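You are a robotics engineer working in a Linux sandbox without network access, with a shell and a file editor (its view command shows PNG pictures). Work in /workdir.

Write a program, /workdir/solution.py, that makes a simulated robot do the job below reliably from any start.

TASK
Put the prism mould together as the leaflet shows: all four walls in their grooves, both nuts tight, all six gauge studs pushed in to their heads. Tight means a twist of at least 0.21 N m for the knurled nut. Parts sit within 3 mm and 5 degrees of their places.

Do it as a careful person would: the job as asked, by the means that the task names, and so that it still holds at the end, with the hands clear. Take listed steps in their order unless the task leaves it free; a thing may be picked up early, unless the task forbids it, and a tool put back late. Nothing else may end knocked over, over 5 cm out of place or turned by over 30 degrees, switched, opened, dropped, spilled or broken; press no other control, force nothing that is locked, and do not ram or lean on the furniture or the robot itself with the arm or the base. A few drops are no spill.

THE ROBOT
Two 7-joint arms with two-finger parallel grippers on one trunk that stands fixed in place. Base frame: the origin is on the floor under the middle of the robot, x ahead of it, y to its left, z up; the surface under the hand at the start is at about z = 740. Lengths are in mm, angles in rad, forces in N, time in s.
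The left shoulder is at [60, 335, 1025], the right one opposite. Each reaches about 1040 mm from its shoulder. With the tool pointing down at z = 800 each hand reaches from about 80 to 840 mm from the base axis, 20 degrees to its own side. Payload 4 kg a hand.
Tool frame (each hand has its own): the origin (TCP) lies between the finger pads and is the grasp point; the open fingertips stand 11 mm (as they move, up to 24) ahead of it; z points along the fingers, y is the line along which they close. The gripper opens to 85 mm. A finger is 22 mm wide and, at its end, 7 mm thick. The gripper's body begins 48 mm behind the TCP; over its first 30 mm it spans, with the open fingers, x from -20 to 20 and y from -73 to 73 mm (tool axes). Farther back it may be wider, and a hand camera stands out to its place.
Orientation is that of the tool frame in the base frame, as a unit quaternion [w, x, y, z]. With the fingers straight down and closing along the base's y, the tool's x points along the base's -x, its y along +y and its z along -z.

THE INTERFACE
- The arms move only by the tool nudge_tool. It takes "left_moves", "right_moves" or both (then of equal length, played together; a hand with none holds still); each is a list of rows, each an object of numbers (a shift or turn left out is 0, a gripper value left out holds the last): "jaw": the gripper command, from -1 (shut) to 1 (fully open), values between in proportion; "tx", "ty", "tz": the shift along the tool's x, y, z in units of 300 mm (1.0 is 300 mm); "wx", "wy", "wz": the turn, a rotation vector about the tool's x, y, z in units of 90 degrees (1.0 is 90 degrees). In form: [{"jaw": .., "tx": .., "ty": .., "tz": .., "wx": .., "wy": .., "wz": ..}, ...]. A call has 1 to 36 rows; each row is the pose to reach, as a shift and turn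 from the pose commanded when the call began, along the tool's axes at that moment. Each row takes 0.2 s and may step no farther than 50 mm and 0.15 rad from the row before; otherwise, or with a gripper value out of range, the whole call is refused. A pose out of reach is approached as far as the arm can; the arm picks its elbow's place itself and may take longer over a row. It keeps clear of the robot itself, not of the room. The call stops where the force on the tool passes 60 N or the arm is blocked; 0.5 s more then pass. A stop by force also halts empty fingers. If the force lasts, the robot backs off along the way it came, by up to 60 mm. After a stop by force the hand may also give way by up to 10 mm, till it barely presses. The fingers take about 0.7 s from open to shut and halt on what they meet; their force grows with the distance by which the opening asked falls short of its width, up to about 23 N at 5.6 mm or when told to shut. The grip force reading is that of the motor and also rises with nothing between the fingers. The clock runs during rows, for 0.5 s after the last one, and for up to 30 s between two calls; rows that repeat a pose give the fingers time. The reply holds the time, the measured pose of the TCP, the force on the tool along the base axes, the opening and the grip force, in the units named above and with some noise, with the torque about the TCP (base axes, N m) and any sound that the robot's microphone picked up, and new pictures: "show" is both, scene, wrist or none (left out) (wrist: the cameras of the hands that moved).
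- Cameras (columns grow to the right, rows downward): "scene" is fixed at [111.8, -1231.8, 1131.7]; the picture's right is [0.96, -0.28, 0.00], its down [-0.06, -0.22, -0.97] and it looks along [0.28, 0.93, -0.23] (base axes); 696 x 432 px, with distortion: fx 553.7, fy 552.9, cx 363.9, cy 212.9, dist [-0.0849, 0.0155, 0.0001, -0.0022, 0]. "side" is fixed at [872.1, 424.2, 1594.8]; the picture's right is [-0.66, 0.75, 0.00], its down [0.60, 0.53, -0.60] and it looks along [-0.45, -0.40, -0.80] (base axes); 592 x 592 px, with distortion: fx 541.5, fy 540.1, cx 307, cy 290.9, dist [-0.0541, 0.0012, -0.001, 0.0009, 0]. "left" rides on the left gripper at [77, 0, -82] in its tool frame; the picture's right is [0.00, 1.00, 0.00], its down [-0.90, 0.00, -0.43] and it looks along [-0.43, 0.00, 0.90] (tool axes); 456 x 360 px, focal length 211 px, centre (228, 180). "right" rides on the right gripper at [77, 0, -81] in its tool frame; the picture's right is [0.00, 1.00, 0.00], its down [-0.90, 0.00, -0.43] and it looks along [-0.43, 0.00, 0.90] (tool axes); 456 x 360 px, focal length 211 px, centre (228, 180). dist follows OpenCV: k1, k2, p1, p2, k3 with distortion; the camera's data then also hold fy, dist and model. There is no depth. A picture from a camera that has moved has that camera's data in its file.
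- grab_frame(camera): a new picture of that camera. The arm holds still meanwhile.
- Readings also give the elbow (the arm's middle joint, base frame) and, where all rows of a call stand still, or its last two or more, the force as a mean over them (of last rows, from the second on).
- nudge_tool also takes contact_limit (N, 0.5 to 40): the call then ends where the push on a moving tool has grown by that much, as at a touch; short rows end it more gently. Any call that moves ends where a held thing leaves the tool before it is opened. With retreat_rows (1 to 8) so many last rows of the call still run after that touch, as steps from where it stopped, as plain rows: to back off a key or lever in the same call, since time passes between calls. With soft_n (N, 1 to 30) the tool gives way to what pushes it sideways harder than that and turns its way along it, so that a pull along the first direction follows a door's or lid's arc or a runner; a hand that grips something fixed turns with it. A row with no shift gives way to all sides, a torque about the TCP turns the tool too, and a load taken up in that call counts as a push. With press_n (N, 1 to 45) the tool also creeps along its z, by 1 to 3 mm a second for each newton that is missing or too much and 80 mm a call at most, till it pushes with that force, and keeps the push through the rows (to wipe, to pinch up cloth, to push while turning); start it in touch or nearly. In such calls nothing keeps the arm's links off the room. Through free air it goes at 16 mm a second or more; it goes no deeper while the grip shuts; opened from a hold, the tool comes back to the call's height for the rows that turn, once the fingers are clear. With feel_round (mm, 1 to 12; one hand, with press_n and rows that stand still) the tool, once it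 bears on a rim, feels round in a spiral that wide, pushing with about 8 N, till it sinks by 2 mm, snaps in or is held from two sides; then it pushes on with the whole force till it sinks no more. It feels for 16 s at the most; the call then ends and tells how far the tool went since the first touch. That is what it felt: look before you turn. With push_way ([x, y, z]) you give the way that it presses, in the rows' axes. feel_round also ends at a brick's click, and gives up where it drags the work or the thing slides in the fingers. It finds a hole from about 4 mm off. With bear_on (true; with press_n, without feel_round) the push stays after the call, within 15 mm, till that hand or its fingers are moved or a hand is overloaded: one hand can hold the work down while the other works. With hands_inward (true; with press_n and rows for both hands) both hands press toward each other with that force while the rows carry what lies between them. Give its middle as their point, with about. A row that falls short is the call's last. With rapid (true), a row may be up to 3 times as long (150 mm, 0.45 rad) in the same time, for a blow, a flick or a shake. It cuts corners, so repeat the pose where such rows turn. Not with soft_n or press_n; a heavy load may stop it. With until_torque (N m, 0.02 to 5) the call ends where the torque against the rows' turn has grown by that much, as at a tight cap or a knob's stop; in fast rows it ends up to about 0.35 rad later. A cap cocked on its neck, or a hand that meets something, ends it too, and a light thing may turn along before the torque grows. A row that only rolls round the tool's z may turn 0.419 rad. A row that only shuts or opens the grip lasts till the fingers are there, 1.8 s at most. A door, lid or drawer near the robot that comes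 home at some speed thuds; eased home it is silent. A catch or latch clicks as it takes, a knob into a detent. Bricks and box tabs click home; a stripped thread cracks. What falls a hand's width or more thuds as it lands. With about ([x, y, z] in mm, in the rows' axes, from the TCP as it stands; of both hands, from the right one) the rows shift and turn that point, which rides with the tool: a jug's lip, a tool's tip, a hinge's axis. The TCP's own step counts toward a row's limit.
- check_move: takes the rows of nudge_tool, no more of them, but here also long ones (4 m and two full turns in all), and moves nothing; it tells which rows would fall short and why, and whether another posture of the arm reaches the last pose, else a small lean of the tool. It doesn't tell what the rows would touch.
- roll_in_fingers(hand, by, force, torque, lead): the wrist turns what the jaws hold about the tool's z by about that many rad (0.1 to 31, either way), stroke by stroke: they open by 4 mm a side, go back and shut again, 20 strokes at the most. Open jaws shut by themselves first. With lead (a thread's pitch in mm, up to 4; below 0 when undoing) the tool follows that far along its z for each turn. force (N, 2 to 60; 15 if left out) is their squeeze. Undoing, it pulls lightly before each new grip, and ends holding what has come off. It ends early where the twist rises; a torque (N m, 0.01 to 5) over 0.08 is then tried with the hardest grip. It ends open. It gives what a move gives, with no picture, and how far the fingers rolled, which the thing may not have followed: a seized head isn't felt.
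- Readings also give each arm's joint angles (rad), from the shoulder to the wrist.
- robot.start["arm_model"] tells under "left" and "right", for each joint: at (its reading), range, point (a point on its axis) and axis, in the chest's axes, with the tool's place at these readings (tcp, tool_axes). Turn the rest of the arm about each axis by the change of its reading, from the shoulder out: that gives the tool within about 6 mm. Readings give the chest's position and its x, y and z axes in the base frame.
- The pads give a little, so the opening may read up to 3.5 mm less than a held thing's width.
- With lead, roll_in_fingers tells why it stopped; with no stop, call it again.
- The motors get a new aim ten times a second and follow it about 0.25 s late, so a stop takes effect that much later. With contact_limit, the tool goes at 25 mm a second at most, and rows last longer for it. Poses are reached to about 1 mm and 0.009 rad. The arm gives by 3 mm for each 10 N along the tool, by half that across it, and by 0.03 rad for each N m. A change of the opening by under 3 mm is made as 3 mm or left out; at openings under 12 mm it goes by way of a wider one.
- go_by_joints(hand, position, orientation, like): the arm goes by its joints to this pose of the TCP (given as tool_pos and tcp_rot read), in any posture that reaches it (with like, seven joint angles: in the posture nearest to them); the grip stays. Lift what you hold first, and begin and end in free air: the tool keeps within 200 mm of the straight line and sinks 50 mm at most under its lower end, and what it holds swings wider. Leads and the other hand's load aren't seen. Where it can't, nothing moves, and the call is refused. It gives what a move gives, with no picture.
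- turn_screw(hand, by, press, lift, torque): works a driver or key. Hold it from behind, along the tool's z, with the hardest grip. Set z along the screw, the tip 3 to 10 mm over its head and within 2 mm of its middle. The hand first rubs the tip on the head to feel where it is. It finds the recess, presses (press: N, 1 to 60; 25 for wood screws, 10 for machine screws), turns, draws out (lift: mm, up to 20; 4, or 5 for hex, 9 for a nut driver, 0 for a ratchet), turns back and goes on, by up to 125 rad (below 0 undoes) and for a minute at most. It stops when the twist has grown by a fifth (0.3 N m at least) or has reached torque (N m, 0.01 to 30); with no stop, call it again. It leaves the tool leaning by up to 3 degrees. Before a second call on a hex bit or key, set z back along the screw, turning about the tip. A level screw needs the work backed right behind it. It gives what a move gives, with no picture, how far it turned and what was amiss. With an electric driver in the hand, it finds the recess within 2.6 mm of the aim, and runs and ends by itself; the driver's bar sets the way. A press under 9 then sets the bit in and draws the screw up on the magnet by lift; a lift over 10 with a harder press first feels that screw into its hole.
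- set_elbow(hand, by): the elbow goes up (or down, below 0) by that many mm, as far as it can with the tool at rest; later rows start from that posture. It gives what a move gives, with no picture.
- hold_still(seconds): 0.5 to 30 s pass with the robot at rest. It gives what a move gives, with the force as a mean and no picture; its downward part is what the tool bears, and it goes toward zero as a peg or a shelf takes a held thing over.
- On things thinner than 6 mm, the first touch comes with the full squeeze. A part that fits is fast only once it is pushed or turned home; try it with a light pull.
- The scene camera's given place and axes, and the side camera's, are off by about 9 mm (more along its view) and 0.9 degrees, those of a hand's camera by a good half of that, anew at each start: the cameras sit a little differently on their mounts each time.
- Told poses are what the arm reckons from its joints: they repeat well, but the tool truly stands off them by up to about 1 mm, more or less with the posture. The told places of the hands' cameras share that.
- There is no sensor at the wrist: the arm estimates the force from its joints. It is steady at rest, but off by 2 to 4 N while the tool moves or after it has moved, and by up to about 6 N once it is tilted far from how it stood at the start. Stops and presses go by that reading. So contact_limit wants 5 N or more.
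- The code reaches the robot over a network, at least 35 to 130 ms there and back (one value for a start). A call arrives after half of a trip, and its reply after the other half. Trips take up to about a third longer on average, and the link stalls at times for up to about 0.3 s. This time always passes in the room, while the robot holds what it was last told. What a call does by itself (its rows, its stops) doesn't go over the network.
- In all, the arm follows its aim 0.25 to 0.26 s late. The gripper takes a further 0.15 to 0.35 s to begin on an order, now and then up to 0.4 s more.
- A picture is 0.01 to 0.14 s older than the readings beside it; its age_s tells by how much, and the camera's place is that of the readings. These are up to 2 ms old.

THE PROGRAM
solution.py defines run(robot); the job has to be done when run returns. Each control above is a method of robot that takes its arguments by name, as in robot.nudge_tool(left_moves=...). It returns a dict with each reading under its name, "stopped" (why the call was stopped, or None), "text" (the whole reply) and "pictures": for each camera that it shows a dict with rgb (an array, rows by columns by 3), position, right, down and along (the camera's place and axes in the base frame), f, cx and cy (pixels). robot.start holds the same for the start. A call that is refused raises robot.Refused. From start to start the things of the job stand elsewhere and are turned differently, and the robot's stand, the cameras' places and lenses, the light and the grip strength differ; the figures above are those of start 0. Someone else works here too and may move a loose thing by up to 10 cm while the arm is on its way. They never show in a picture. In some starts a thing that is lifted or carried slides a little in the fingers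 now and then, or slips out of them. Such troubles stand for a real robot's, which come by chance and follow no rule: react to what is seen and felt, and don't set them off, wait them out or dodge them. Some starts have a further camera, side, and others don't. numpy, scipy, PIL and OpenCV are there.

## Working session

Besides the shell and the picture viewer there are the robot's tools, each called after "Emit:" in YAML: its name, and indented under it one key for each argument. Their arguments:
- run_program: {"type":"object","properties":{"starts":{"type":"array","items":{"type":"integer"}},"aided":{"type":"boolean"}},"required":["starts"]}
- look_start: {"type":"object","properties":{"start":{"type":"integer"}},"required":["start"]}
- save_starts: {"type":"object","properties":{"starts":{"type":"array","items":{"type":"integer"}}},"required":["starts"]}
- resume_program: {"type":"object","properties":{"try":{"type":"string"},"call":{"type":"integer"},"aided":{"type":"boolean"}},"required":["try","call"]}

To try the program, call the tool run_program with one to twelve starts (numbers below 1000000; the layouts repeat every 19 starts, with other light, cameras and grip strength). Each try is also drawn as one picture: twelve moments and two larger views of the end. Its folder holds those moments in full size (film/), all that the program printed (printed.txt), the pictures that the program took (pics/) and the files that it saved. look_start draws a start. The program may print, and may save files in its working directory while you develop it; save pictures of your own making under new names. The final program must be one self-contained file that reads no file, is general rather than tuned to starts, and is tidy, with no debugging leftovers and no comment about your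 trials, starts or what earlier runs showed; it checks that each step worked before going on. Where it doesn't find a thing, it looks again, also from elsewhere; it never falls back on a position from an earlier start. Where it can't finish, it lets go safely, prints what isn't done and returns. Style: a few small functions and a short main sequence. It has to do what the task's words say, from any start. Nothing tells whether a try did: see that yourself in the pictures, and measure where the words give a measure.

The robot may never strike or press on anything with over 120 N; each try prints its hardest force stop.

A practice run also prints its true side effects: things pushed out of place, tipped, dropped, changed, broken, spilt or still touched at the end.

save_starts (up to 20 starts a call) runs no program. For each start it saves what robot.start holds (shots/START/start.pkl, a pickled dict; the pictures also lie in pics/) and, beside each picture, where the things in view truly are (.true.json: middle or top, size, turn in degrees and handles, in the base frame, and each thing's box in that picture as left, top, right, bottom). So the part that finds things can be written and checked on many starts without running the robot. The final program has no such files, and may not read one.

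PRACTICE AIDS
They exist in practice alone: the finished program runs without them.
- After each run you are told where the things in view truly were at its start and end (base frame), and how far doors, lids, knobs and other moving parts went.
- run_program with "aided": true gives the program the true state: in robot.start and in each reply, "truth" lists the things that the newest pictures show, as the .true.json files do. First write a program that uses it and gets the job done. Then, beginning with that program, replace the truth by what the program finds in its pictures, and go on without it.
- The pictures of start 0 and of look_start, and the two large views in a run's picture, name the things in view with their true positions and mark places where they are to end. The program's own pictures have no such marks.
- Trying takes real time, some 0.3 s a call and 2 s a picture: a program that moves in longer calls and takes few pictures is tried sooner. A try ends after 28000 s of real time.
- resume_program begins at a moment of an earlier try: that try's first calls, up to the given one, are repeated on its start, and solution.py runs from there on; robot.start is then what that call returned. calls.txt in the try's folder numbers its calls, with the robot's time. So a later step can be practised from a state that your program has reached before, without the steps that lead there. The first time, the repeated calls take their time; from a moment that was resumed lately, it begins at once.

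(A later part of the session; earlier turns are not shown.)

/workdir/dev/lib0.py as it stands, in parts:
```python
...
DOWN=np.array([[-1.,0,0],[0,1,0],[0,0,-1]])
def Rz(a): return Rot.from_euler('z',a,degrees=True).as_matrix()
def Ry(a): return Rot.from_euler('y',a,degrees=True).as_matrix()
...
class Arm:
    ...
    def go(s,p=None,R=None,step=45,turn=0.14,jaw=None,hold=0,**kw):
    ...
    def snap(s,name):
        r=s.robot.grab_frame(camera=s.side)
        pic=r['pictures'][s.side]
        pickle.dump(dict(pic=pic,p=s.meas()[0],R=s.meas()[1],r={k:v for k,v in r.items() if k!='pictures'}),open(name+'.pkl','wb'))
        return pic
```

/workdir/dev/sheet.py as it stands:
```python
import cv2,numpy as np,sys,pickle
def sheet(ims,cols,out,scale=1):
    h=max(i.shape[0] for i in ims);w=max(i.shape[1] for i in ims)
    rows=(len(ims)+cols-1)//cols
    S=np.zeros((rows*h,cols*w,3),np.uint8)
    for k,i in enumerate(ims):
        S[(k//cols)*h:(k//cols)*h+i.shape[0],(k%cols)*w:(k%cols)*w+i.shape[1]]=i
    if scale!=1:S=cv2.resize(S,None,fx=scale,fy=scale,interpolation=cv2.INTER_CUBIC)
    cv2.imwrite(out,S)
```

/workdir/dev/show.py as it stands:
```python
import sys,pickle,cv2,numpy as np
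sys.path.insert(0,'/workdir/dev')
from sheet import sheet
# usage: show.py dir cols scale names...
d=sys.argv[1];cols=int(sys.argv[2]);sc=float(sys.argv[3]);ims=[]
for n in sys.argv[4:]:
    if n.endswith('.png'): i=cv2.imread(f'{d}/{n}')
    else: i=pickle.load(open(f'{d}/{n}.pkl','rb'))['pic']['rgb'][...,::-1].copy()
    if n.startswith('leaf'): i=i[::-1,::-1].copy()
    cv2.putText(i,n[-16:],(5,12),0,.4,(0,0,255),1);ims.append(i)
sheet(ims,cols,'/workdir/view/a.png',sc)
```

View /workdir/view/a.png

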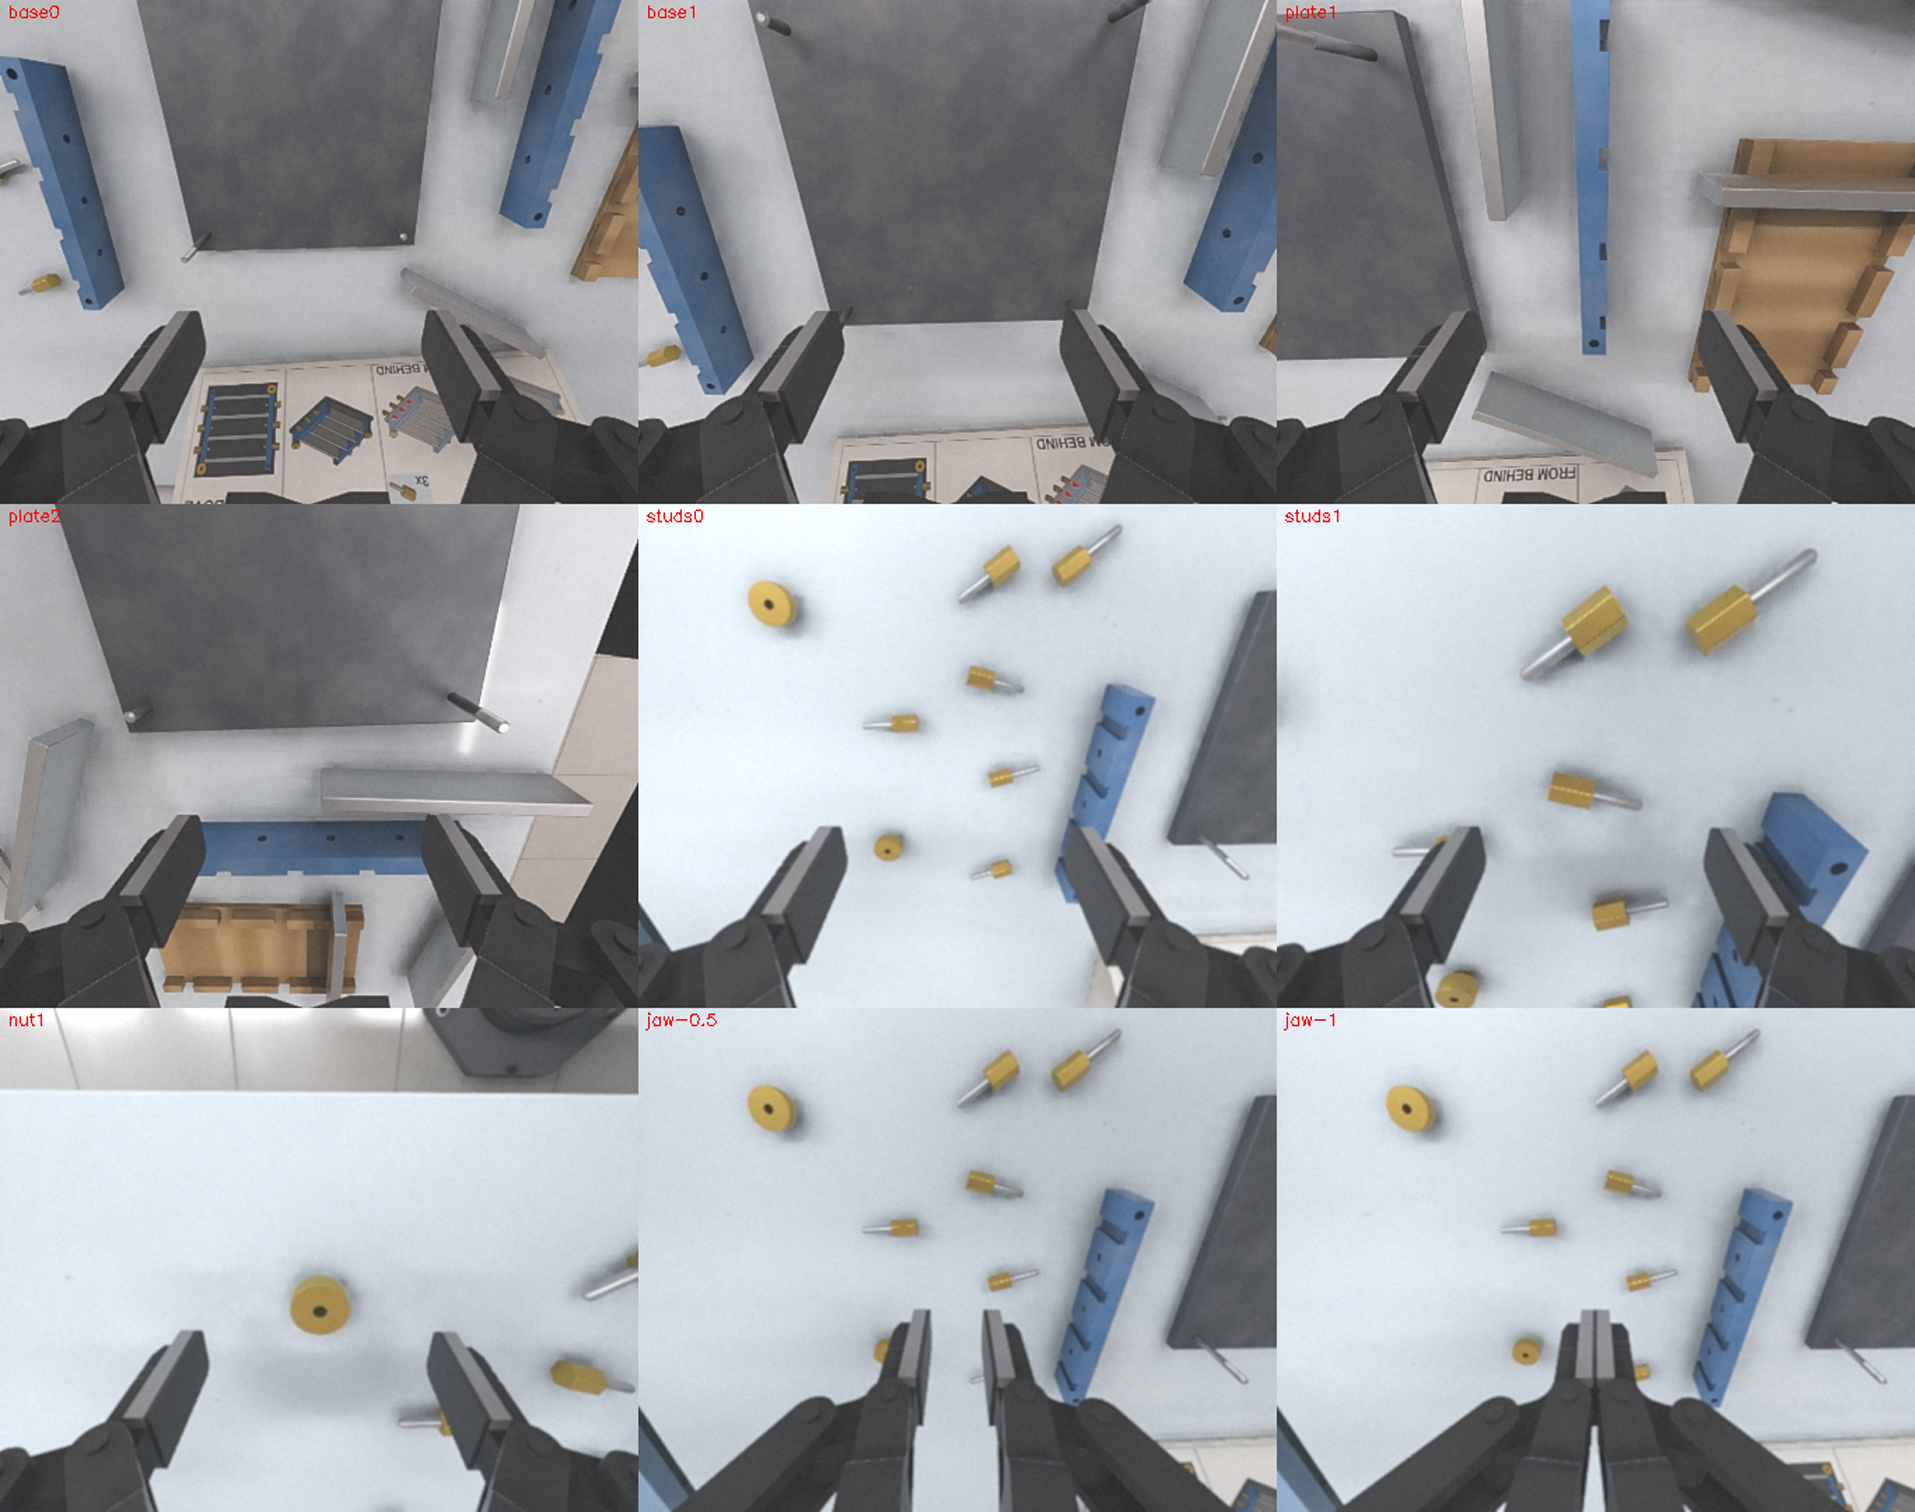

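```bash
cd /workdir; cat > dev/truth.py <<'E'
import json,pickle,numpy as np
def truth(s):
    T={}
    for c in ['scene','side','left','right']:
        try: L=json.load(open(f'/workdir/shots/{s}/pics/000_{c}.true.json'))['things']
        except FileNotFoundError: continue
        for t in L: T[(t['name'],tuple(t['centre']))]=t
    return list(T.values())
E
python3 -c "
import sys;sys.path.insert(0,'dev')
from truth import *
SL=np.array([60,335]);SR=np.array([60,-335])
def d(p): return '%d/%d'%(np.linalg.norm(p-SL),np.linalg.norm(p-SR))
for s in range(19):
    T=truth(s)
    b=[t for t in T if t['name']=='mould base'][0];a=np.radians(b['yaw']);R=np.array([[np.cos(a),-np.sin(a)],[np.sin(a),np.cos(a)]]);c=np.array(b['centre'][:2])
    print(s,len(T),'base',c,b['yaw'],'| plates',[d(c+R@[x,0]) for x in(-88,88)],'nuts',[d(c+R@[x*88,x*94]) for x in(-1,1)],'walls',[d(c+R@[0,y]) for y in(-75,75)],'studs',[d(c+R@[x,y]) for x in(-120,120) for y in(-50,50)])
    print('     src plates',[(d(np.array(t['centre'][:2]))) for t in T if t['name']=='end plate'],'walls',[(int(np.linalg.norm(np.array(t['centre'][:2])-SL))) for t in T if t['name']=='mould wall'],'nuts',[d(np.array(t['centre'][:2])) for t in T if t['name']=='knurled nut'],'studs',max(int(np.linalg.norm(np.array(t['centre'][:2])-SR)) for t in T if t['name']=='gauge stud'))
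" | tr -d "'"
python3 -c "
import pickle,numpy as np
np.set_printoptions(linewidth=200)
for n,y,x0 in [('base0',100,104),('jaw0',150,398)]:
    im=pickle.load(open(f'runs/002_start0/{n}.pkl','rb'))['pic']['rgb']
    print(im[y,x0:x0+24].T)
"
```

```text
0 16 base [492. -17.] -88.0 | plates [503/590, 618/492] nuts [428/523, 685/578] walls [503/476, 615/599] studs [444/577, 530/649, 611/433, 676/525]
     src plates [734/507, 438/657] walls [405, 637, 301, 390] nuts [917/555, 859/357] studs 589
1 16 base [565.  91.] -77.0 | plates [510/705, 619/625] nuts [432/628, 689/714] walls [504/594, 621/728] studs [451/683, 539/764, 609/567, 677/663]
     src plates [518/388, 553/861] walls [504, 351, 381, 687] nuts [813/567, 768/576] studs 629
2 16 base [698. 124.] -172.0 | plates [751/864, 594/709] nuts [719/908, 646/665] walls [642/823, 708/753] studs [763/915, 801/874, 542/710, 594/656]
     src plates [643/569, 415/670] walls [518, 542, 616, 752] nuts [895/643, 907/605] studs 755
3 16 base [543. 114.] 84.0 | plates [565/595, 509/728] nuts [650/667, 417/676] walls [602/711, 460/612] studs [624/613, 537/537, 555/783, 456/726]
     src plates [727/671, 442/789] walls [399, 690, 549, 599] nuts [848/585, 545/475] studs 608
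4 16 base [534. -59.] 91.0 | plates [677/511, 562/596] nuts [745/600, 487/523] walls [674/615, 561/484] studs [734/548, 668/453, 589/655, 503/578]
     src plates [734/509, 619/721] walls [375, 495, 378, 551] nuts [919/476, 634/322] studs 561
5 16 base [598.  56.] 87.0 | plates [647/613, 575/723] nuts [729/694, 485/659] walls [675/724, 538/608] studs [706/640, 623/554, 615/781, 518/712]
     src plates [738/644, 678/875] walls [483, 414, 581, 773] nuts [867/705, 615/467] studs 657
6 16 base [505.  27.] 114.0 | plates [618/557, 468/602] nuts [666/650, 418/517] walls [583/646, 506/501] studs [669/604, 626/504, 476/661, 413/571]
     src plates [773/400, 376/710] walls [350, 397, 565, 491] nuts [797/703, 755/715] studs 558
7 16 base [649.  -2.] 9.0 | plates [612/594, 749/759] nuts [681/564, 700/794] walls [727/654, 634/706] studs [626/546, 554/588, 804/776, 749/806]
     src plates [558/502, 501/688] walls [364, 413, 463, 713] nuts [948/656, 674/388] studs 613
8 16 base [640. -39.] -90.0 | plates [646/695, 741/616] nuts [563/619, 817/705] walls [628/585, 754/718] studs [587/673, 679/754, 724/558, 800/654]
     src plates [687/430, 653/801] walls [412, 485, 578, 782] nuts [1113/808, 872/705] studs 666
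9 16 base [491. -19.] -94.0 | plates [511/595, 612/482] nuts [430/535, 685/564] walls [498/479, 620/593] studs [452/587, 543/652, 600/422, 671/510]
     src plates [525/328, 412/633] walls [635, 336, 540, 436] nuts [764/518, 620/392] studs 460
10 16 base [419.  -1.] -87.0 | plates [432/550, 558/439] nuts [363/491, 620/521] walls [443/435, 546/549] studs [373/543, 455/608, 556/379, 614/468]
     src plates [720/473, 441/618] walls [282, 331, 381, 586] nuts [851/289, 621/277] studs 537
11 16 base [586.  86.] -90.0 | plates [550/731, 624/622] nuts [461/667, 705/703] walls [515/616, 650/733] studs [493/720, 590/790, 602/563, 684/649]
     src plates [704/604, 430/550] walls [635, 505, 397, 605] nuts [712/840, 858/686] studs 601
12 16 base [612. 142.] -91.0 | plates [563/790, 618/674] nuts [471/729, 703/751] walls [514/675, 656/787] studs [509/782, 608/848, 589/614, 677/697]
     src plates [763/706, 441/607] walls [503, 659, 505, 551] nuts [533/513, 556/429] studs 640
13 16 base [569.  -7.] 17.0 | plates [561/521, 672/690] nuts [643/499, 609/718] walls [673/589, 557/630] studs [589/476, 502/510, 730/711, 661/734]
     src plates [704/472, 482/690] walls [300, 662, 484, 534] nuts [812/607, 952/518] studs 611
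14 16 base [525.  36.] -90.0 | plates [510/653, 604/544] nuts [426/590, 679/626] walls [491/538, 617/655] studs [451/642, 545/711, 589/485, 663/572]
     src plates [764/753, 502/733] walls [542, 590, 418, 675] nuts [834/639, 709/534] studs 605
15 16 base [549. -84.] -90.0 | plates [590/595, 704/515] nuts [515/520, 772/605] walls [589/484, 702/617] studs [531/574, 616/654, 695/458, 762/554]
     src plates [742/471, 502/605] walls [627, 380, 427, 475] nuts [934/660, 791/311] studs 545
16 16 base [611.  23.] 95.0 | plates [686/620, 587/702] nuts [760/709, 506/627] walls [696/724, 572/591] studs [745/657, 672/562, 619/762, 528/681]
     src plates [455/433, 306/669] walls [383, 433, 647, 540] nuts [832/390, 570/470] studs 614
17 16 base [487. 127.] 103.0 | plates [534/584, 425/682] nuts [603/669, 346/613] walls [535/692, 419/568] studs [592/616, 526/525, 455/741, 365/667]
     src plates [778/644, 504/829] walls [311, 656, 490, 539] nuts [656/319, 821/595] studs 624
18 16 base [498. -27.] -23.0 | plates [484/494, 653/586] nuts [523/409, 636/662] walls [593/473, 551/600] studs [474/436, 439/530, 697/570, 674/645]
     src plates [743/303, 511/705] walls [298, 434, 484, 634] nuts [726/688, 781/547] studs 555
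[[181 178 181 182 181 183 182 181 181 181 179 176 175 177 175 176 167  99  85  90  94  96  95  96]
 [181 179 182 183 182 183 183 183 183 182 179 177 176 177 175 175 166  98  86  90  93  94  95  95]
 [186 183 186 187 186 186 187 186 188 186 183 182 180 182 181 180 172 105  90  94  97  97  98  98]]
[[173 169 165 161 157 149 140 135 129 126 112  93  81  77  76  80  82  84  88  91  91  90  89  89]
 [182 177 172 169 164 156 148 141 135 132 119  98  85  82  81  83  86  89  93  95  94  90  91  91]
 [188 184 180 175 170 161 153 148 142 137 123 103  91  87  86  89  94  95  97 100  98  95  95  94]]
```

```bash
cd /workdir; cat dev/lib0.py > solution.py; cat >> solution.py <<'E'
def look(A,name,target,dist,yaw,tilt=0,ang=18):
    R=Rz(yaw)@Ry(-tilt)@DOWN
    d=R@np.array([-np.sin(np.radians(ang)),0,np.cos(np.radians(ang))])
    p=np.array(target)-d*dist-R@[77,0,-82]
    A.go(p,R,hold=2);A.snap(name)
def run(robot):
    L=Arm(robot,'left');R=Arm(robot,'right')
    L.go([400,450,1080],DOWN)
    b=np.array([565,91,752.])
    for i,y in enumerate([0,-60,-120,-180,-240,-290]):
        look(R,f'base{i}',b,300,y,0,5)
    R.go(R=Rz(-150)@DOWN)
    a=np.radians(-77);M=np.array([[np.cos(a),-np.sin(a),0],[np.sin(a),np.cos(a),0],[0,0,1]])
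    R.go([500,0,900],Rz(-60)@DOWN)
    look(R,'pinA0',b+M@[-88,-94,30],150,0,0,15)
    look(R,'pinA1',b+M@[-88,-94,30],160,30,30,20)
    R.go([500,0,900],Rz(0)@DOWN)
    look(R,'pinB0',b+M@[88,-94,10],150,20,30,20)
    look(R,'pinB1',b+M@[88,-94,10],140,-60,0,15)
    R.go([400,-50,880],Rz(-11)@DOWN)
    p=np.array([360,-88,770.])
    look(R,'plate0',p,180,-11,0,0)
    look(R,'plate1',p,170,-11,25,22)
    R.go([400,-50,880],Rz(-100)@DOWN)
    look(R,'plate2',p,200,-101,0,5)
    R.go([360,-50,880],Rz(-191)@DOWN)
    look(R,'plate3',p,170,-191,25,22)
    look(R,'plate4',p+[0,80,0],130,-191,0,10)
    look(R,'plate5',p+[0,-80,0],130,-191,0,10)
    R.go([450,-200,880],Rz(-100)@DOWN)
    s=np.array([391,-247,747.])
    look(R,'stud0',s,125,-150,0,5)
    look(R,'stud1',s,135,-60,0,22)
    look(R,'stud2',s,150,30,30,22)
    n=np.array([622,-253,747.])
    R.go([600,-200,850],Rz(0)@DOWN)
    look(R,'nut0',n,125,0,0,3)
    look(R,'nut1',n,150,0,35,22)
    # the left hand as the right camera sees it
    R.go([450,-200,1000],Rz(0)@DOWN)
    L.go([500,150,950],DOWN)
    R.go([450,-150,1000],Rz(60)@DOWN)
    R.go([500,-50,1020],Rz(90)@Ry(-70)@DOWN,hold=2);R.snap('hand0')
    L.go(R=Rz(90)@DOWN,hold=2);R.snap('hand1')
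    L.go(jaw=-0.65,hold=3);R.snap('hand2')
    L.go(R=DOWN,hold=2);R.snap('hand3')
    pickle.dump(L.r,open('L.pkl','wb'))
E
sed -i 's/\[0,-60,-120,-180,-240,-290\]/[0,-60,-120,-180,-240,-280]/' solution.py
```

```text
(no output)
```

Emit:
run_program:
  starts: [1]

```text
start 1: the program ran to its end; ended at 94 s after 62 calls; force stops 1, the hardest at 64 N; side effects: none; picture: runs/003_start1/film.png
truly, at the start (base frame, mm): mould base middle [565.0, 91.0, 774.0], turned -77.0 degrees; end plate middle [360.0, -88.0, 760.0], turned -11.0 degrees; end plate middle [613.0, 325.0, 760.0], turned 86.0 degrees; mould wall middle [546.0, 470.0, 766.0], turned -77.0 degrees; mould wall middle [408.0, 288.0, 760.0], turned 91.0 degrees; mould wall middle [391.0, 524.0, 760.0], turned 95.0 degrees; mould wall middle [731.0, 186.0, 760.0], turned 90.0 degrees; gauge stud middle [447.0, -131.0, 747.0], turned -80.0 degrees; gauge stud middle [499.0, -120.0, 747.0], turned -100.0 degrees; gauge stud middle [655.0, -131.0, 747.0], turned -93.0 degrees; gauge stud middle [391.0, -247.0, 747.0], turned -60.0 degrees; gauge stud middle [493.0, -188.0, 747.0], turned -90.0 degrees; gauge stud middle [597.0, -112.0, 747.0], turned -115.0 degrees; knurled nut middle [622.0, -253.0, 747.0], turned 24.0 degrees; knurled nut middle [619.0, -193.0, 747.0], turned -128.0 degrees; wooden holder middle [619.0, 487.0, 748.0], turned -77.0 degrees
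truly, at the end (base frame, mm): mould base middle [565.0, 91.0, 774.0], turned -77.0 degrees; end plate middle [360.0, -88.0, 760.0], turned -11.0 degrees; end plate middle [613.0, 325.0, 760.0], turned 86.0 degrees; mould wall middle [546.0, 470.0, 766.0], turned -77.0 degrees; mould wall middle [408.0, 288.0, 760.0], turned 91.0 degrees; mould wall middle [391.0, 524.0, 760.0], turned 95.0 degrees; mould wall middle [731.0, 186.0, 760.0], turned 90.0 degrees; gauge stud middle [447.0, -131.0, 747.0], turned -80.0 degrees; gauge stud middle [499.0, -120.0, 747.0], turned -100.0 degrees; gauge stud middle [655.0, -131.0, 747.0], turned -93.0 degrees; gauge stud middle [391.0, -247.0, 747.0], turned -60.0 degrees; gauge stud middle [493.0, -188.0, 747.0], turned -90.0 degrees; gauge stud middle [597.0, -112.0, 747.0], turned -115.0 degrees; knurled nut middle [622.0, -253.0, 747.0], turned 24.0 degrees; knurled nut middle [619.0, -193.0, 747.0], turned -128.0 degrees; leaflet middle [879.0, 83.0, 873.0], turned -96.0 degrees
-0.25] F [-1.2, -1.1, 2.1] M [0.21, -0.33, 0.06] w 85.2 0.0 None
right t 51.6 to [379.5 -91.8 844.2] err [-5.  -4.7  0.7] [ 0.4  -0.09  0.1 ] F [-0.1, 1.3, 2.6] M [-0.19, -0.14, 0.24] w 85.2 0.0 None
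right t 53.4 to [306.6   2.4 816. ] err [-5.5 -4.6  1.4] [ 0.34 -0.03 -0.14] F [0.7, -0.2, 2.1] M [0.13, 0.15, 0.14] w 85.2 0.1 None
right t 55.3 to [ 306.6 -157.6  816. ] err [-5.6 -4.2  0.5] [ 0.1  -0.13 -0.14] F [1.9, 0.1, 2.2] M [0.16, 0.22, 0.07] w 85.2 0.0 None
right t 58.3 to [ 450. -200.  880.] err [-4.9 -4.5  0.3] [ 0.13 -0.34  0.18] F [1.5, 0.8, 2.3] M [-0.01, 0.15, 0.12] w 85.2 0.0 None
right t 60.7 to [ 333.8 -280.1  789.5] err [-4.5 -4.6  0.2] [0.3  0.2  0.02] F [1.1, -0.7, 2.6] M [0.22, 0.14, 0.07] w 85.2 0.1 None
right t 64.1 to [ 404.2 -269.9  790.2] err [-4.3 -4.4 -0.3] [ 0.21  0.14 -0.1 ] F [1.3, 0.1, 2.9] M [0.01, 0.11, 0.22] w 85.2 0.1 None
right t 67.0 to [ 381.9 -252.3  806.8] err [  3.9 -12.3  -5.6] [  2.5   13.03 -32.98] F [0.9, 0.2, 1.2] M [0.07, 0.12, 0.07] w 85.2 0.1 None
right t 69.5 to [ 600. -200.  850.] err [   0.3 -142.3  -56.2] [  2.45  13.04 -33.19] F [0.6, -0.6, 1.7] M [0.14, 0.12, 0.19] w 85.2 0.1 None
right t 70.9 to [ 692.5 -253.   789.8] err [ -57.5 -158.4  -37.9] [  4.19  13.04 -32.01] F [0.3, -1.2, 7.3] M [-0.1, 0.22, -0.15] w 87.6 2.1 stopped in row 5 (right hand): the force on the tool passed its limit at 64 N (the readings are from after the stop); the commanded pose is now the measured one
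right t 73.6 to [ 606.3 -253.   805.7] err [-0.4  2.7 -1.6] [0.44 0.31 0.14] F [2.1, -1.9, 2.3] M [0.36, 0.34, 0.04] w 85.2 0.0 None
right t 75.8 to [ 450. -200. 1000.] err [-0.2  1.4 -0.1] [0.23 0.   0.  ] F [2.9, -1.1, 2.5] M [0.32, 0.3, 0.13] w 85.2 0.0 None
left t 78.8 to [500. 150. 950.] err [-0.1  0.5  0.5] [0. 0. 0.] F [0.2, 1.0, -1.3] M [-0.15, 0.16, 0.07] w 85.2 0.0 None
right t 81.2 to [ 450. -150. 1000.] err [-0.4  1.2 -1. ] [0.45 0.13 0.41] F [0.5, -0.7, 2.3] M [0.19, 0.12, 0.06] w 85.2 0.1 None
right t 83.7 to [ 500.  -50. 1020.] err [-14.4 -26.4  -6.4] [-18.76   5.3   -7.14] F [1.1, -2.5, 2.6] M [-0.01, 0.22, 0.16] w 85.2 0.0 None
left t 87.9 to [500. 150. 950.] err [-0.2  0.8  0.4] [ 0.08 -0.08  0.  ] F [-1.2, -0.3, -0.5] M [0.06, -0.16, 0.05] w 85.2 0.1 None
left t 90.1 to [500. 150. 950.] err [ 0.2 -0.3  0.2] [ 0.16 -0.    0.  ] F [-0.8, 0.2, -0.3] M [-0.1, -0.03, 0.02] w 14.8 0.1 None
left t 93.6 to [500. 150. 950.] err [-0.2  0.5  0.7] [-0.11  0.11  0.23] F [-0.3, 0.4, -0.8] M [0.01, 0.05, 0.19] w 14.8 0.0 None
```

```bash
cd /workdir; ls runs; cat runs/003_start1/printed.txt | cut -c1-95; python3 dev/show.py runs/003_start1 4 1 base0 base3 pinA0 pinA1 pinB0 plate0 plate1 plate3 plate4 stud0 stud2 nut1 hand0 hand1 hand2 hand3
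```

```text
002_start0
003_start1
left t 2.0 to [ 400.  450. 1080.] err [-0.2  0.4  0.7] [-0.11 -0.23 -0.11] F [-1.3, -0.3, -0.7]
right t 4.4 to [615.9  91.  968.9] err [-5.2 -4.7  1.5] [ 0.11 -0.11  0.11] F [2.5, -0.3, 2.6] 
right t 7.1 to [590.4  47.  968.9] err [-4.6 -4.5  2.2] [-0.02 -0.26 -0.  ] F [1.3, -0.1, 2.7] 
right t 9.7 to [539.6  47.  968.9] err [-5.  -4.9  1.7] [ 0.21 -0.14  0.26] F [0.7, -0.5, 2.4] 
right t 12.4 to [514.1  91.  968.9] err [-5.  -4.6  1. ] [ 0.34 -0.23  0.23] F [1.2, 0.5, 2.7] 
right t 15.0 to [539.6 135.  968.9] err [-5.6 -4.5  1.6] [ 0.1  -0.06  0.25] F [1.9, -0.2, 3.0]
right t 17.1 to [573.8 141.1 968.9] err [-5.7 -4.6  1.5] [ 0.29 -0.35  0.02] F [0.8, -0.3, 2.0]
right t 21.3 to [573.8 141.1 968.9] err [-5.5 -4.1  1.8] [ 0.36 -0.02  0.27] F [1.6, 0.0, 1.7] 
right t 24.4 to [500.   0. 900.] err [-5.3 -4.8  1.1] [ 0.45 -0.13 -0.  ] F [0.6, 0.2, 1.9] M [
right t 27.0 to [491.8 155.6 844.9] err [-5.1 -5.   1.5] [0.11 0.   0.11] F [0.7, 0.5, 3.1] M [
right t 29.2 to [440.7 148.2 852.3] err [-5.2 -4.1  1.1] [ 0.44 -0.03  0.24] F [1.6, -0.7, 1.0]
right t 31.2 to [500.   0. 900.] err [-5.3 -4.7  1.1] [ 0.11 -0.11  0.23] F [1.2, -1.3, 1.4] M 
right t 33.4 to [486.4 -18.4 825.9] err [-4.9 -4.2  1.3] [ 0.1  -0.11  0.17] F [0.7, -0.3, 2.7]
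right t 36.6 to [513.6 -51.2 815.2] err [-4.7 -4.1  0.6] [ 0.26 -0.02  0.1 ] F [0.4, -0.3, 1.7]
right t 38.6 to [400. -50. 880.] err [-5.4 -4.8  1. ] [ 0.21 -0.25  0.22] F [2.8, -1.2, 1.4] M 
right t 40.0 to [ 435.6 -102.7  868. ] err [-5.1 -4.2  0.5] [ 0.1  -0.13 -0.02] F [-0.1, 0.5, 1
right t 42.1 to [340.5 -84.2 844.2] err [-5.4 -4.6  1. ] [0.19 0.04 0.11] F [1.0, 0.4, 1.3] M [
right t 45.2 to [400. -50. 880.] err [-4.8 -5.   1. ] [ 0.07 -0.09 -0.23] F [0.0, 0.0, 2.0] M [
right t 46.8 to [ 348.6 -146.5  887.2] err [-5.  -4.5 -0.3] [ 0.16 -0.02  0.13] F [0.3, 0.2, 2.
right t 49.8 to [360. -50. 880.] err [-5.4 -3.9  1.2] [ 0.09 -0.24 -0.25] F [-1.2, -1.1, 2.1] M
right t 51.6 to [379.5 -91.8 844.2] err [-5.  -4.7  0.7] [ 0.4  -0.09  0.1 ] F [-0.1, 1.3, 2.6]
right t 53.4 to [306.6   2.4 816. ] err [-5.5 -4.6  1.4] [ 0.34 -0.03 -0.14] F [0.7, -0.2, 2.1]
right t 55.3 to [ 306.6 -157.6  816. ] err [-5.6 -4.2  0.5] [ 0.1  -0.13 -0.14] F [1.9, 0.1, 2.
right t 58.3 to [ 450. -200.  880.] err [-4.9 -4.5  0.3] [ 0.13 -0.34  0.18] F [1.5, 0.8, 2.3] 
right t 60.7 to [ 333.8 -280.1  789.5] err [-4.5 -4.6  0.2] [0.3  0.2  0.02] F [1.1, -0.7, 2.6]
right t 64.1 to [ 404.2 -269.9  790.2] err [-4.3 -4.4 -0.3] [ 0.21  0.14 -0.1 ] F [1.3, 0.1, 2.
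right t 67.0 to [ 381.9 -252.3  806.8] err [  3.9 -12.3  -5.6] [  2.5   13.03 -32.98] F [0.9, 0
right t 69.5 to [ 600. -200.  850.] err [   0.3 -142.3  -56.2] [  2.45  13.04 -33.19] F [0.6, -
right t 70.9 to [ 692.5 -253.   789.8] err [ -57.5 -158.4  -37.9] [  4.19  13.04 -32.01] F [0.3
right t 73.6 to [ 606.3 -253.   805.7] err [-0.4  2.7 -1.6] [0.44 0.31 0.14] F [2.1, -1.9, 2.3]
right t 75.8 to [ 450. -200. 1000.] err [-0.2  1.4 -0.1] [0.23 0.   0.  ] F [2.9, -1.1, 2.5] M 
left t 78.8 to [500. 150. 950.] err [-0.1  0.5  0.5] [0. 0. 0.] F [0.2, 1.0, -1.3] M [-0.15, 0.
right t 81.2 to [ 450. -150. 1000.] err [-0.4  1.2 -1. ] [0.45 0.13 0.41] F [0.5, -0.7, 2.3] M 
right t 83.7 to [ 500.  -50. 1020.] err [-14.4 -26.4  -6.4] [-18.76   5.3   -7.14] F [1.1, -2.5
left t 87.9 to [500. 150. 950.] err [-0.2  0.8  0.4] [ 0.08 -0.08  0.  ] F [-1.2, -0.3, -0.5] M
left t 90.1 to [500. 150. 950.] err [ 0.2 -0.3  0.2] [ 0.16 -0.    0.  ] F [-0.8, 0.2, -0.3] M 
left t 93.6 to [500. 150. 950.] err [-0.2  0.5  0.7] [-0.11  0.11  0.23] F [-0.3, 0.4, -0.8] M 
```

View /workdir/view/a.png

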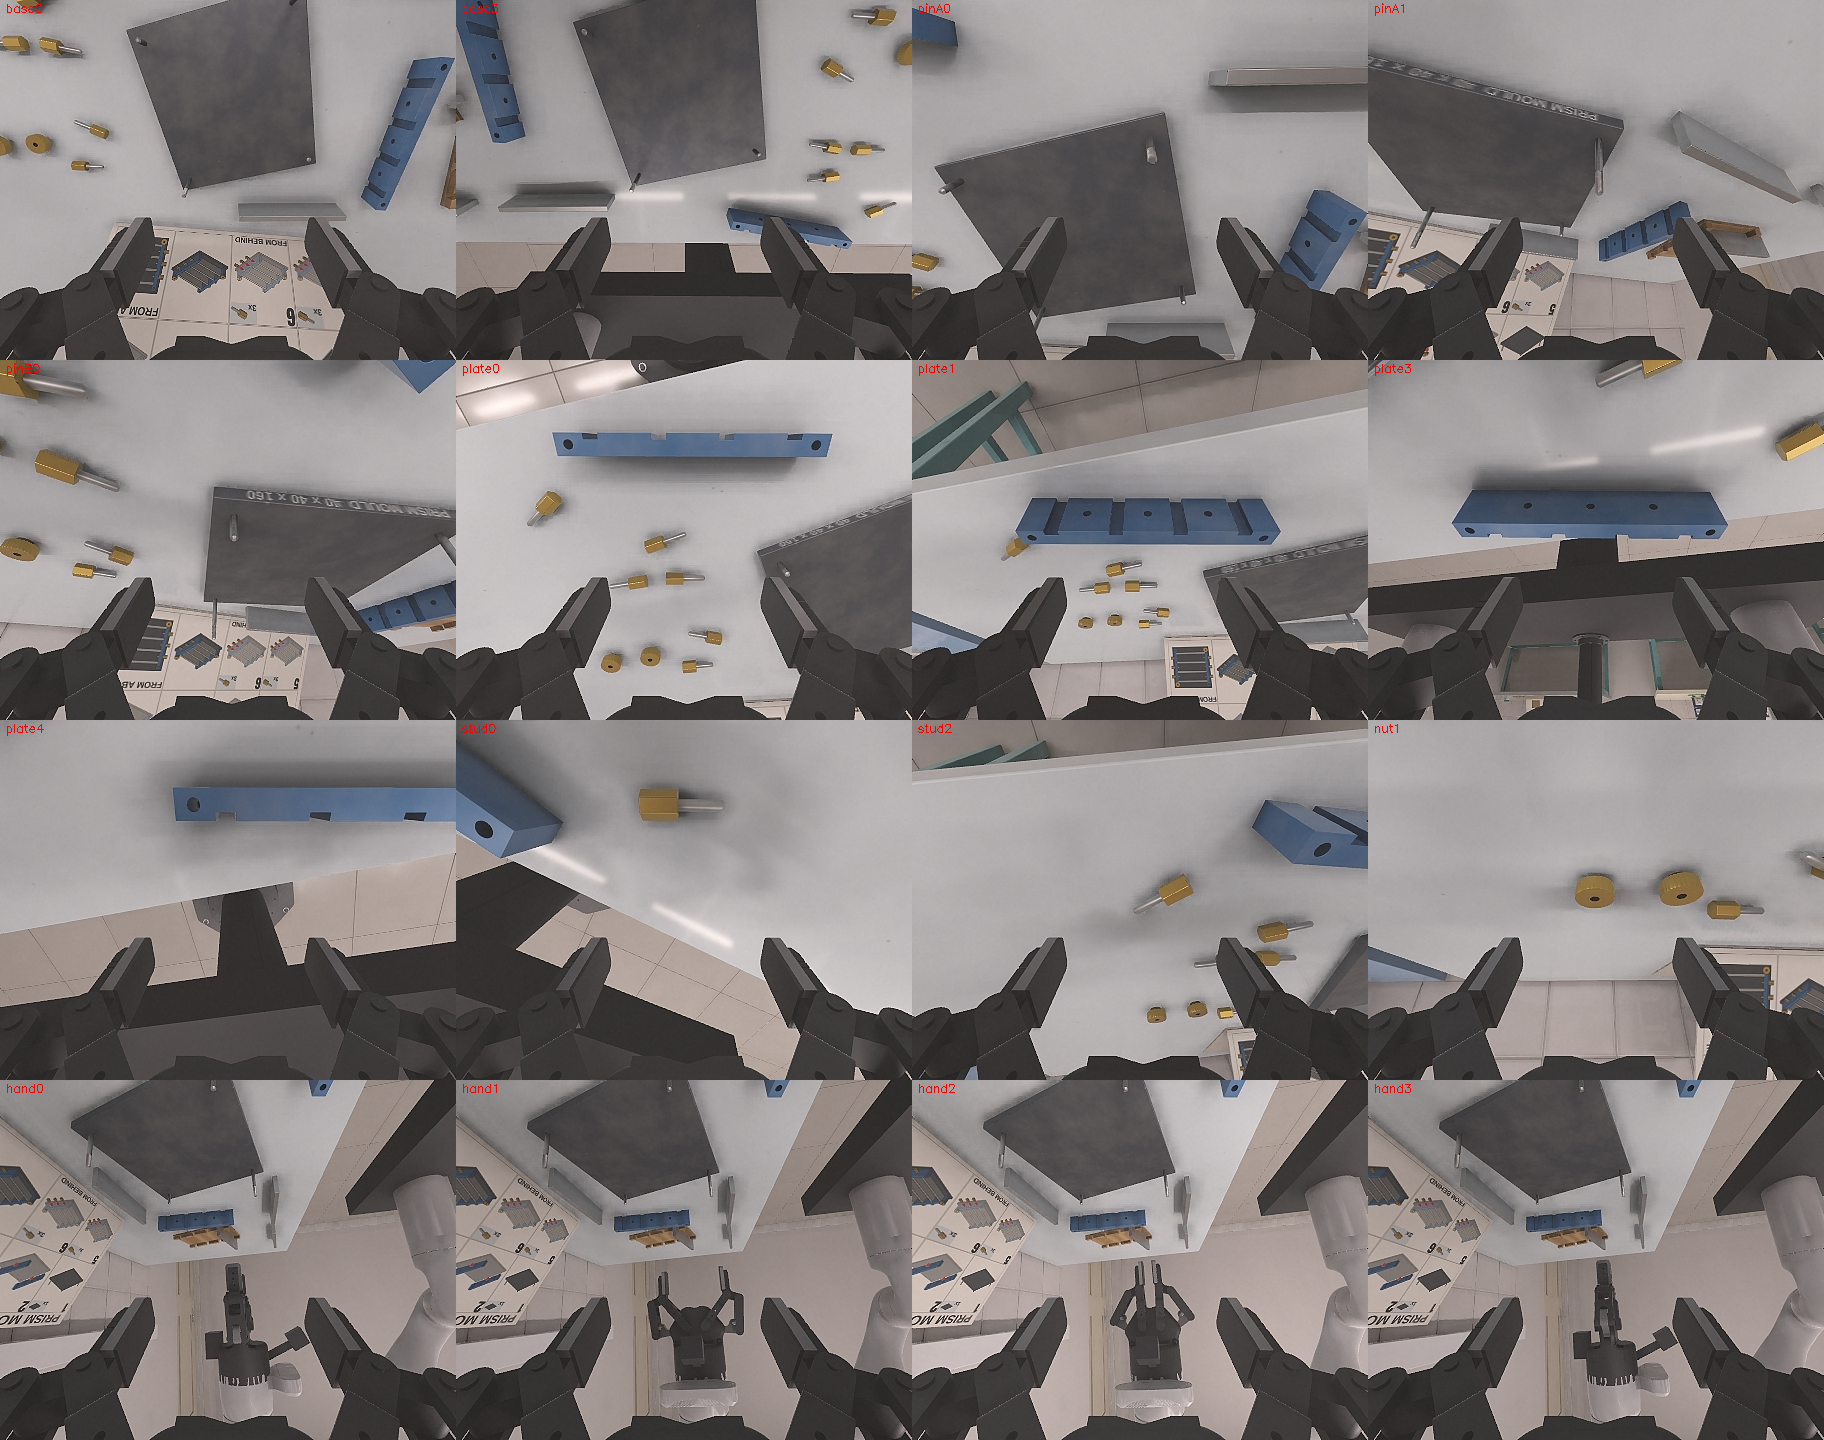

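```bash
cd /workdir
python3 -c "
import pickle,glob,numpy as np
from scipy.spatial.transform import Rotation as Rot
np.set_printoptions(precision=3,suppress=True,linewidth=200)
a=np.arctan2(0.43,0.9028)
N=np.array([[0,1,0],[-np.cos(a),0,-np.sin(a)],[-np.sin(a),0,np.cos(a)]]).T
for f in sorted(glob.glob('runs/003_start1/[bpsn]*.pkl'))[:14]:
    d=pickle.load(open(f,'rb'));p=d['pic'];C=np.array([p['right'],p['down'],p['along']]).T
    print(f[-12:],d['R'].T@(p['position']-d['p']),np.degrees(Rot.from_matrix(d['R'].T@C@N.T).as_rotvec()),p['age_s'])
print(d['r']['text'])
print(pickle.load(open('runs/003_start1/stud2.pkl','rb'))['r']['text'])
for s in range(8):
    d=pickle.load(open(f'shots/{s}/start.pkl','rb'))
    for h in ['left','right']:
        p=d['pictures'][h];C=np.array([p['right'],p['down'],p['along']]).T;R=np.array(d['arm_model'][h]['tool_axes']).T
        print(s,h,R.T@(p['position']-d[h+'_tool_pos']),np.degrees(Rot.from_matrix(R.T@C@N.T).as_rotvec()),d[h+'_joint angles'])
" | grep -v -E "^(left_|chest|right_(ft|mom|grip|elbow|mean))"
```

```text
t1/base0.pkl [ 76.439  -0.784 -81.555] [-0.082 -0.07   0.012] 0.032
t1/base1.pkl [ 75.711   0.02  -81.487] [-0.072  0.075 -0.105] 0.052
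t1/base2.pkl [ 76.622   1.253 -81.659] [-0.007  0.068  0.047] 0.031
t1/base3.pkl [ 77.422   1.019 -81.498] [ 0.035 -0.045 -0.034] 0.044
t1/base4.pkl [ 77.853  -0.181 -81.977] [ 0.078  0.037 -0.059] 0.057
t1/base5.pkl [ 77.769  -1.09  -81.573] [ 0.02  -0.052 -0.118] 0.047
rt1/nut0.pkl [ 76.192   0.17  -82.279] [-0.013 -0.042 -0.101] 0.054
rt1/nut1.pkl [ 76.462  -0.961 -81.405] [-0.09  -0.088 -0.017] 0.044
t1/pinA0.pkl [ 76.202  -0.684 -81.802] [-0.103 -0.013 -0.04 ] 0.056
t1/pinA1.pkl [ 76.488  -1.007 -81.877] [ 0.011 -0.018  0.031] 0.036
t1/pinB0.pkl [ 76.68   -1.058 -81.53 ] [-0.062 -0.098 -0.058] 0.05
t1/pinB1.pkl [ 76.231  -0.173 -81.817] [-0.174 -0.027 -0.036] 0.028
1/plate0.pkl [ 76.108  -0.616 -81.539] [-0.095 -0.005 -0.098] 0.043
1/plate1.pkl [ 76.005  -0.492 -81.423] [-0.058 -0.048  0.035] 0.04
taken
taken
0 left [ 76.424  -0.136 -81.277] [ 0.046 -0.022  0.105] [-0.031, 0.339, -0.686, 1.477, 0.216, 1.403, 2.48]
0 right [ 77.152   1.075 -81.445] [ 0.031 -0.004  0.103] [-0.538, 0.565, -1.187, 1.529, 0.527, 1.403, 2.459]
1 left [ 77.124  -0.267 -81.477] [-0.079 -0.068 -0.039] [-0.122, 0.305, -0.415, 1.41, 0.124, 1.452, 2.85]
1 right [ 76.327  -0.674 -81.569] [-0.062 -0.061 -0.041] [0.4, 0.408, -0.281, 1.321, 0.112, 1.426, 2.468]
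2 left [ 76.984  -0.017 -81.315] [ 0.017 -0.05   0.041] [-0.476, 0.389, -0.92, 1.456, 0.309, 1.449, 2.697]
2 right [ 76.1    -0.805 -81.6  ] [ 0.016 -0.031  0.047] [-0.127, 0.531, -0.782, 1.311, 0.367, 1.445, 2.512]
3 left [ 76.983  -0.377 -81.316] [ 0.028 -0.001  0.019] [0.55, 0.536, 0.864, 1.464, -0.41, 1.33, -2.798]
3 right [ 75.792   0.301 -81.808] [ 0.049 -0.012  0.029] [0.199, 0.414, -0.52, 1.422, 0.206, 1.36, 2.416]
4 left [ 77.176   0.013 -81.623] [-0.094 -0.044  0.056] [0.087, 0.63, -0.656, 1.25, 0.375, 1.382, 2.423]
4 right [ 76.643  -0.913 -81.746] [-0.076 -0.042  0.037] [-0.735, 0.628, -1.454, 1.557, 0.627, 1.511, 2.405]
5 left [ 76.9    -0.371 -81.6  ] [-0.072 -0.01   0.096] [-0.291, 0.358, -0.644, 1.532, 0.218, 1.325, 2.766]
5 right [ 76.396   0.84  -81.799] [-0.072 -0.001  0.097] [0.002, 0.332, -0.654, 1.417, 0.201, 1.459, 2.487]
6 left [ 76.824  -0.046 -81.177] [0.028 0.003 0.017] [0.305, 0.363, 0.606, 1.524, -0.211, 1.319, -2.819]
6 right [ 76.4     0.677 -81.5  ] [0.008 0.015 0.009] [0.278, 0.384, -0.398, 1.367, 0.147, 1.421, 2.47]
7 left [ 76.554   0.07  -81.138] [-0.011  0.001 -0.005] [-0.464, 0.56, -1.178, 1.405, 0.515, 1.508, 2.457]
7 right [ 77.828   0.939 -81.664] [-0.028 -0.023 -0.016] [-0.204, 0.559, -0.86, 1.422, 0.426, 1.351, 2.47]
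```

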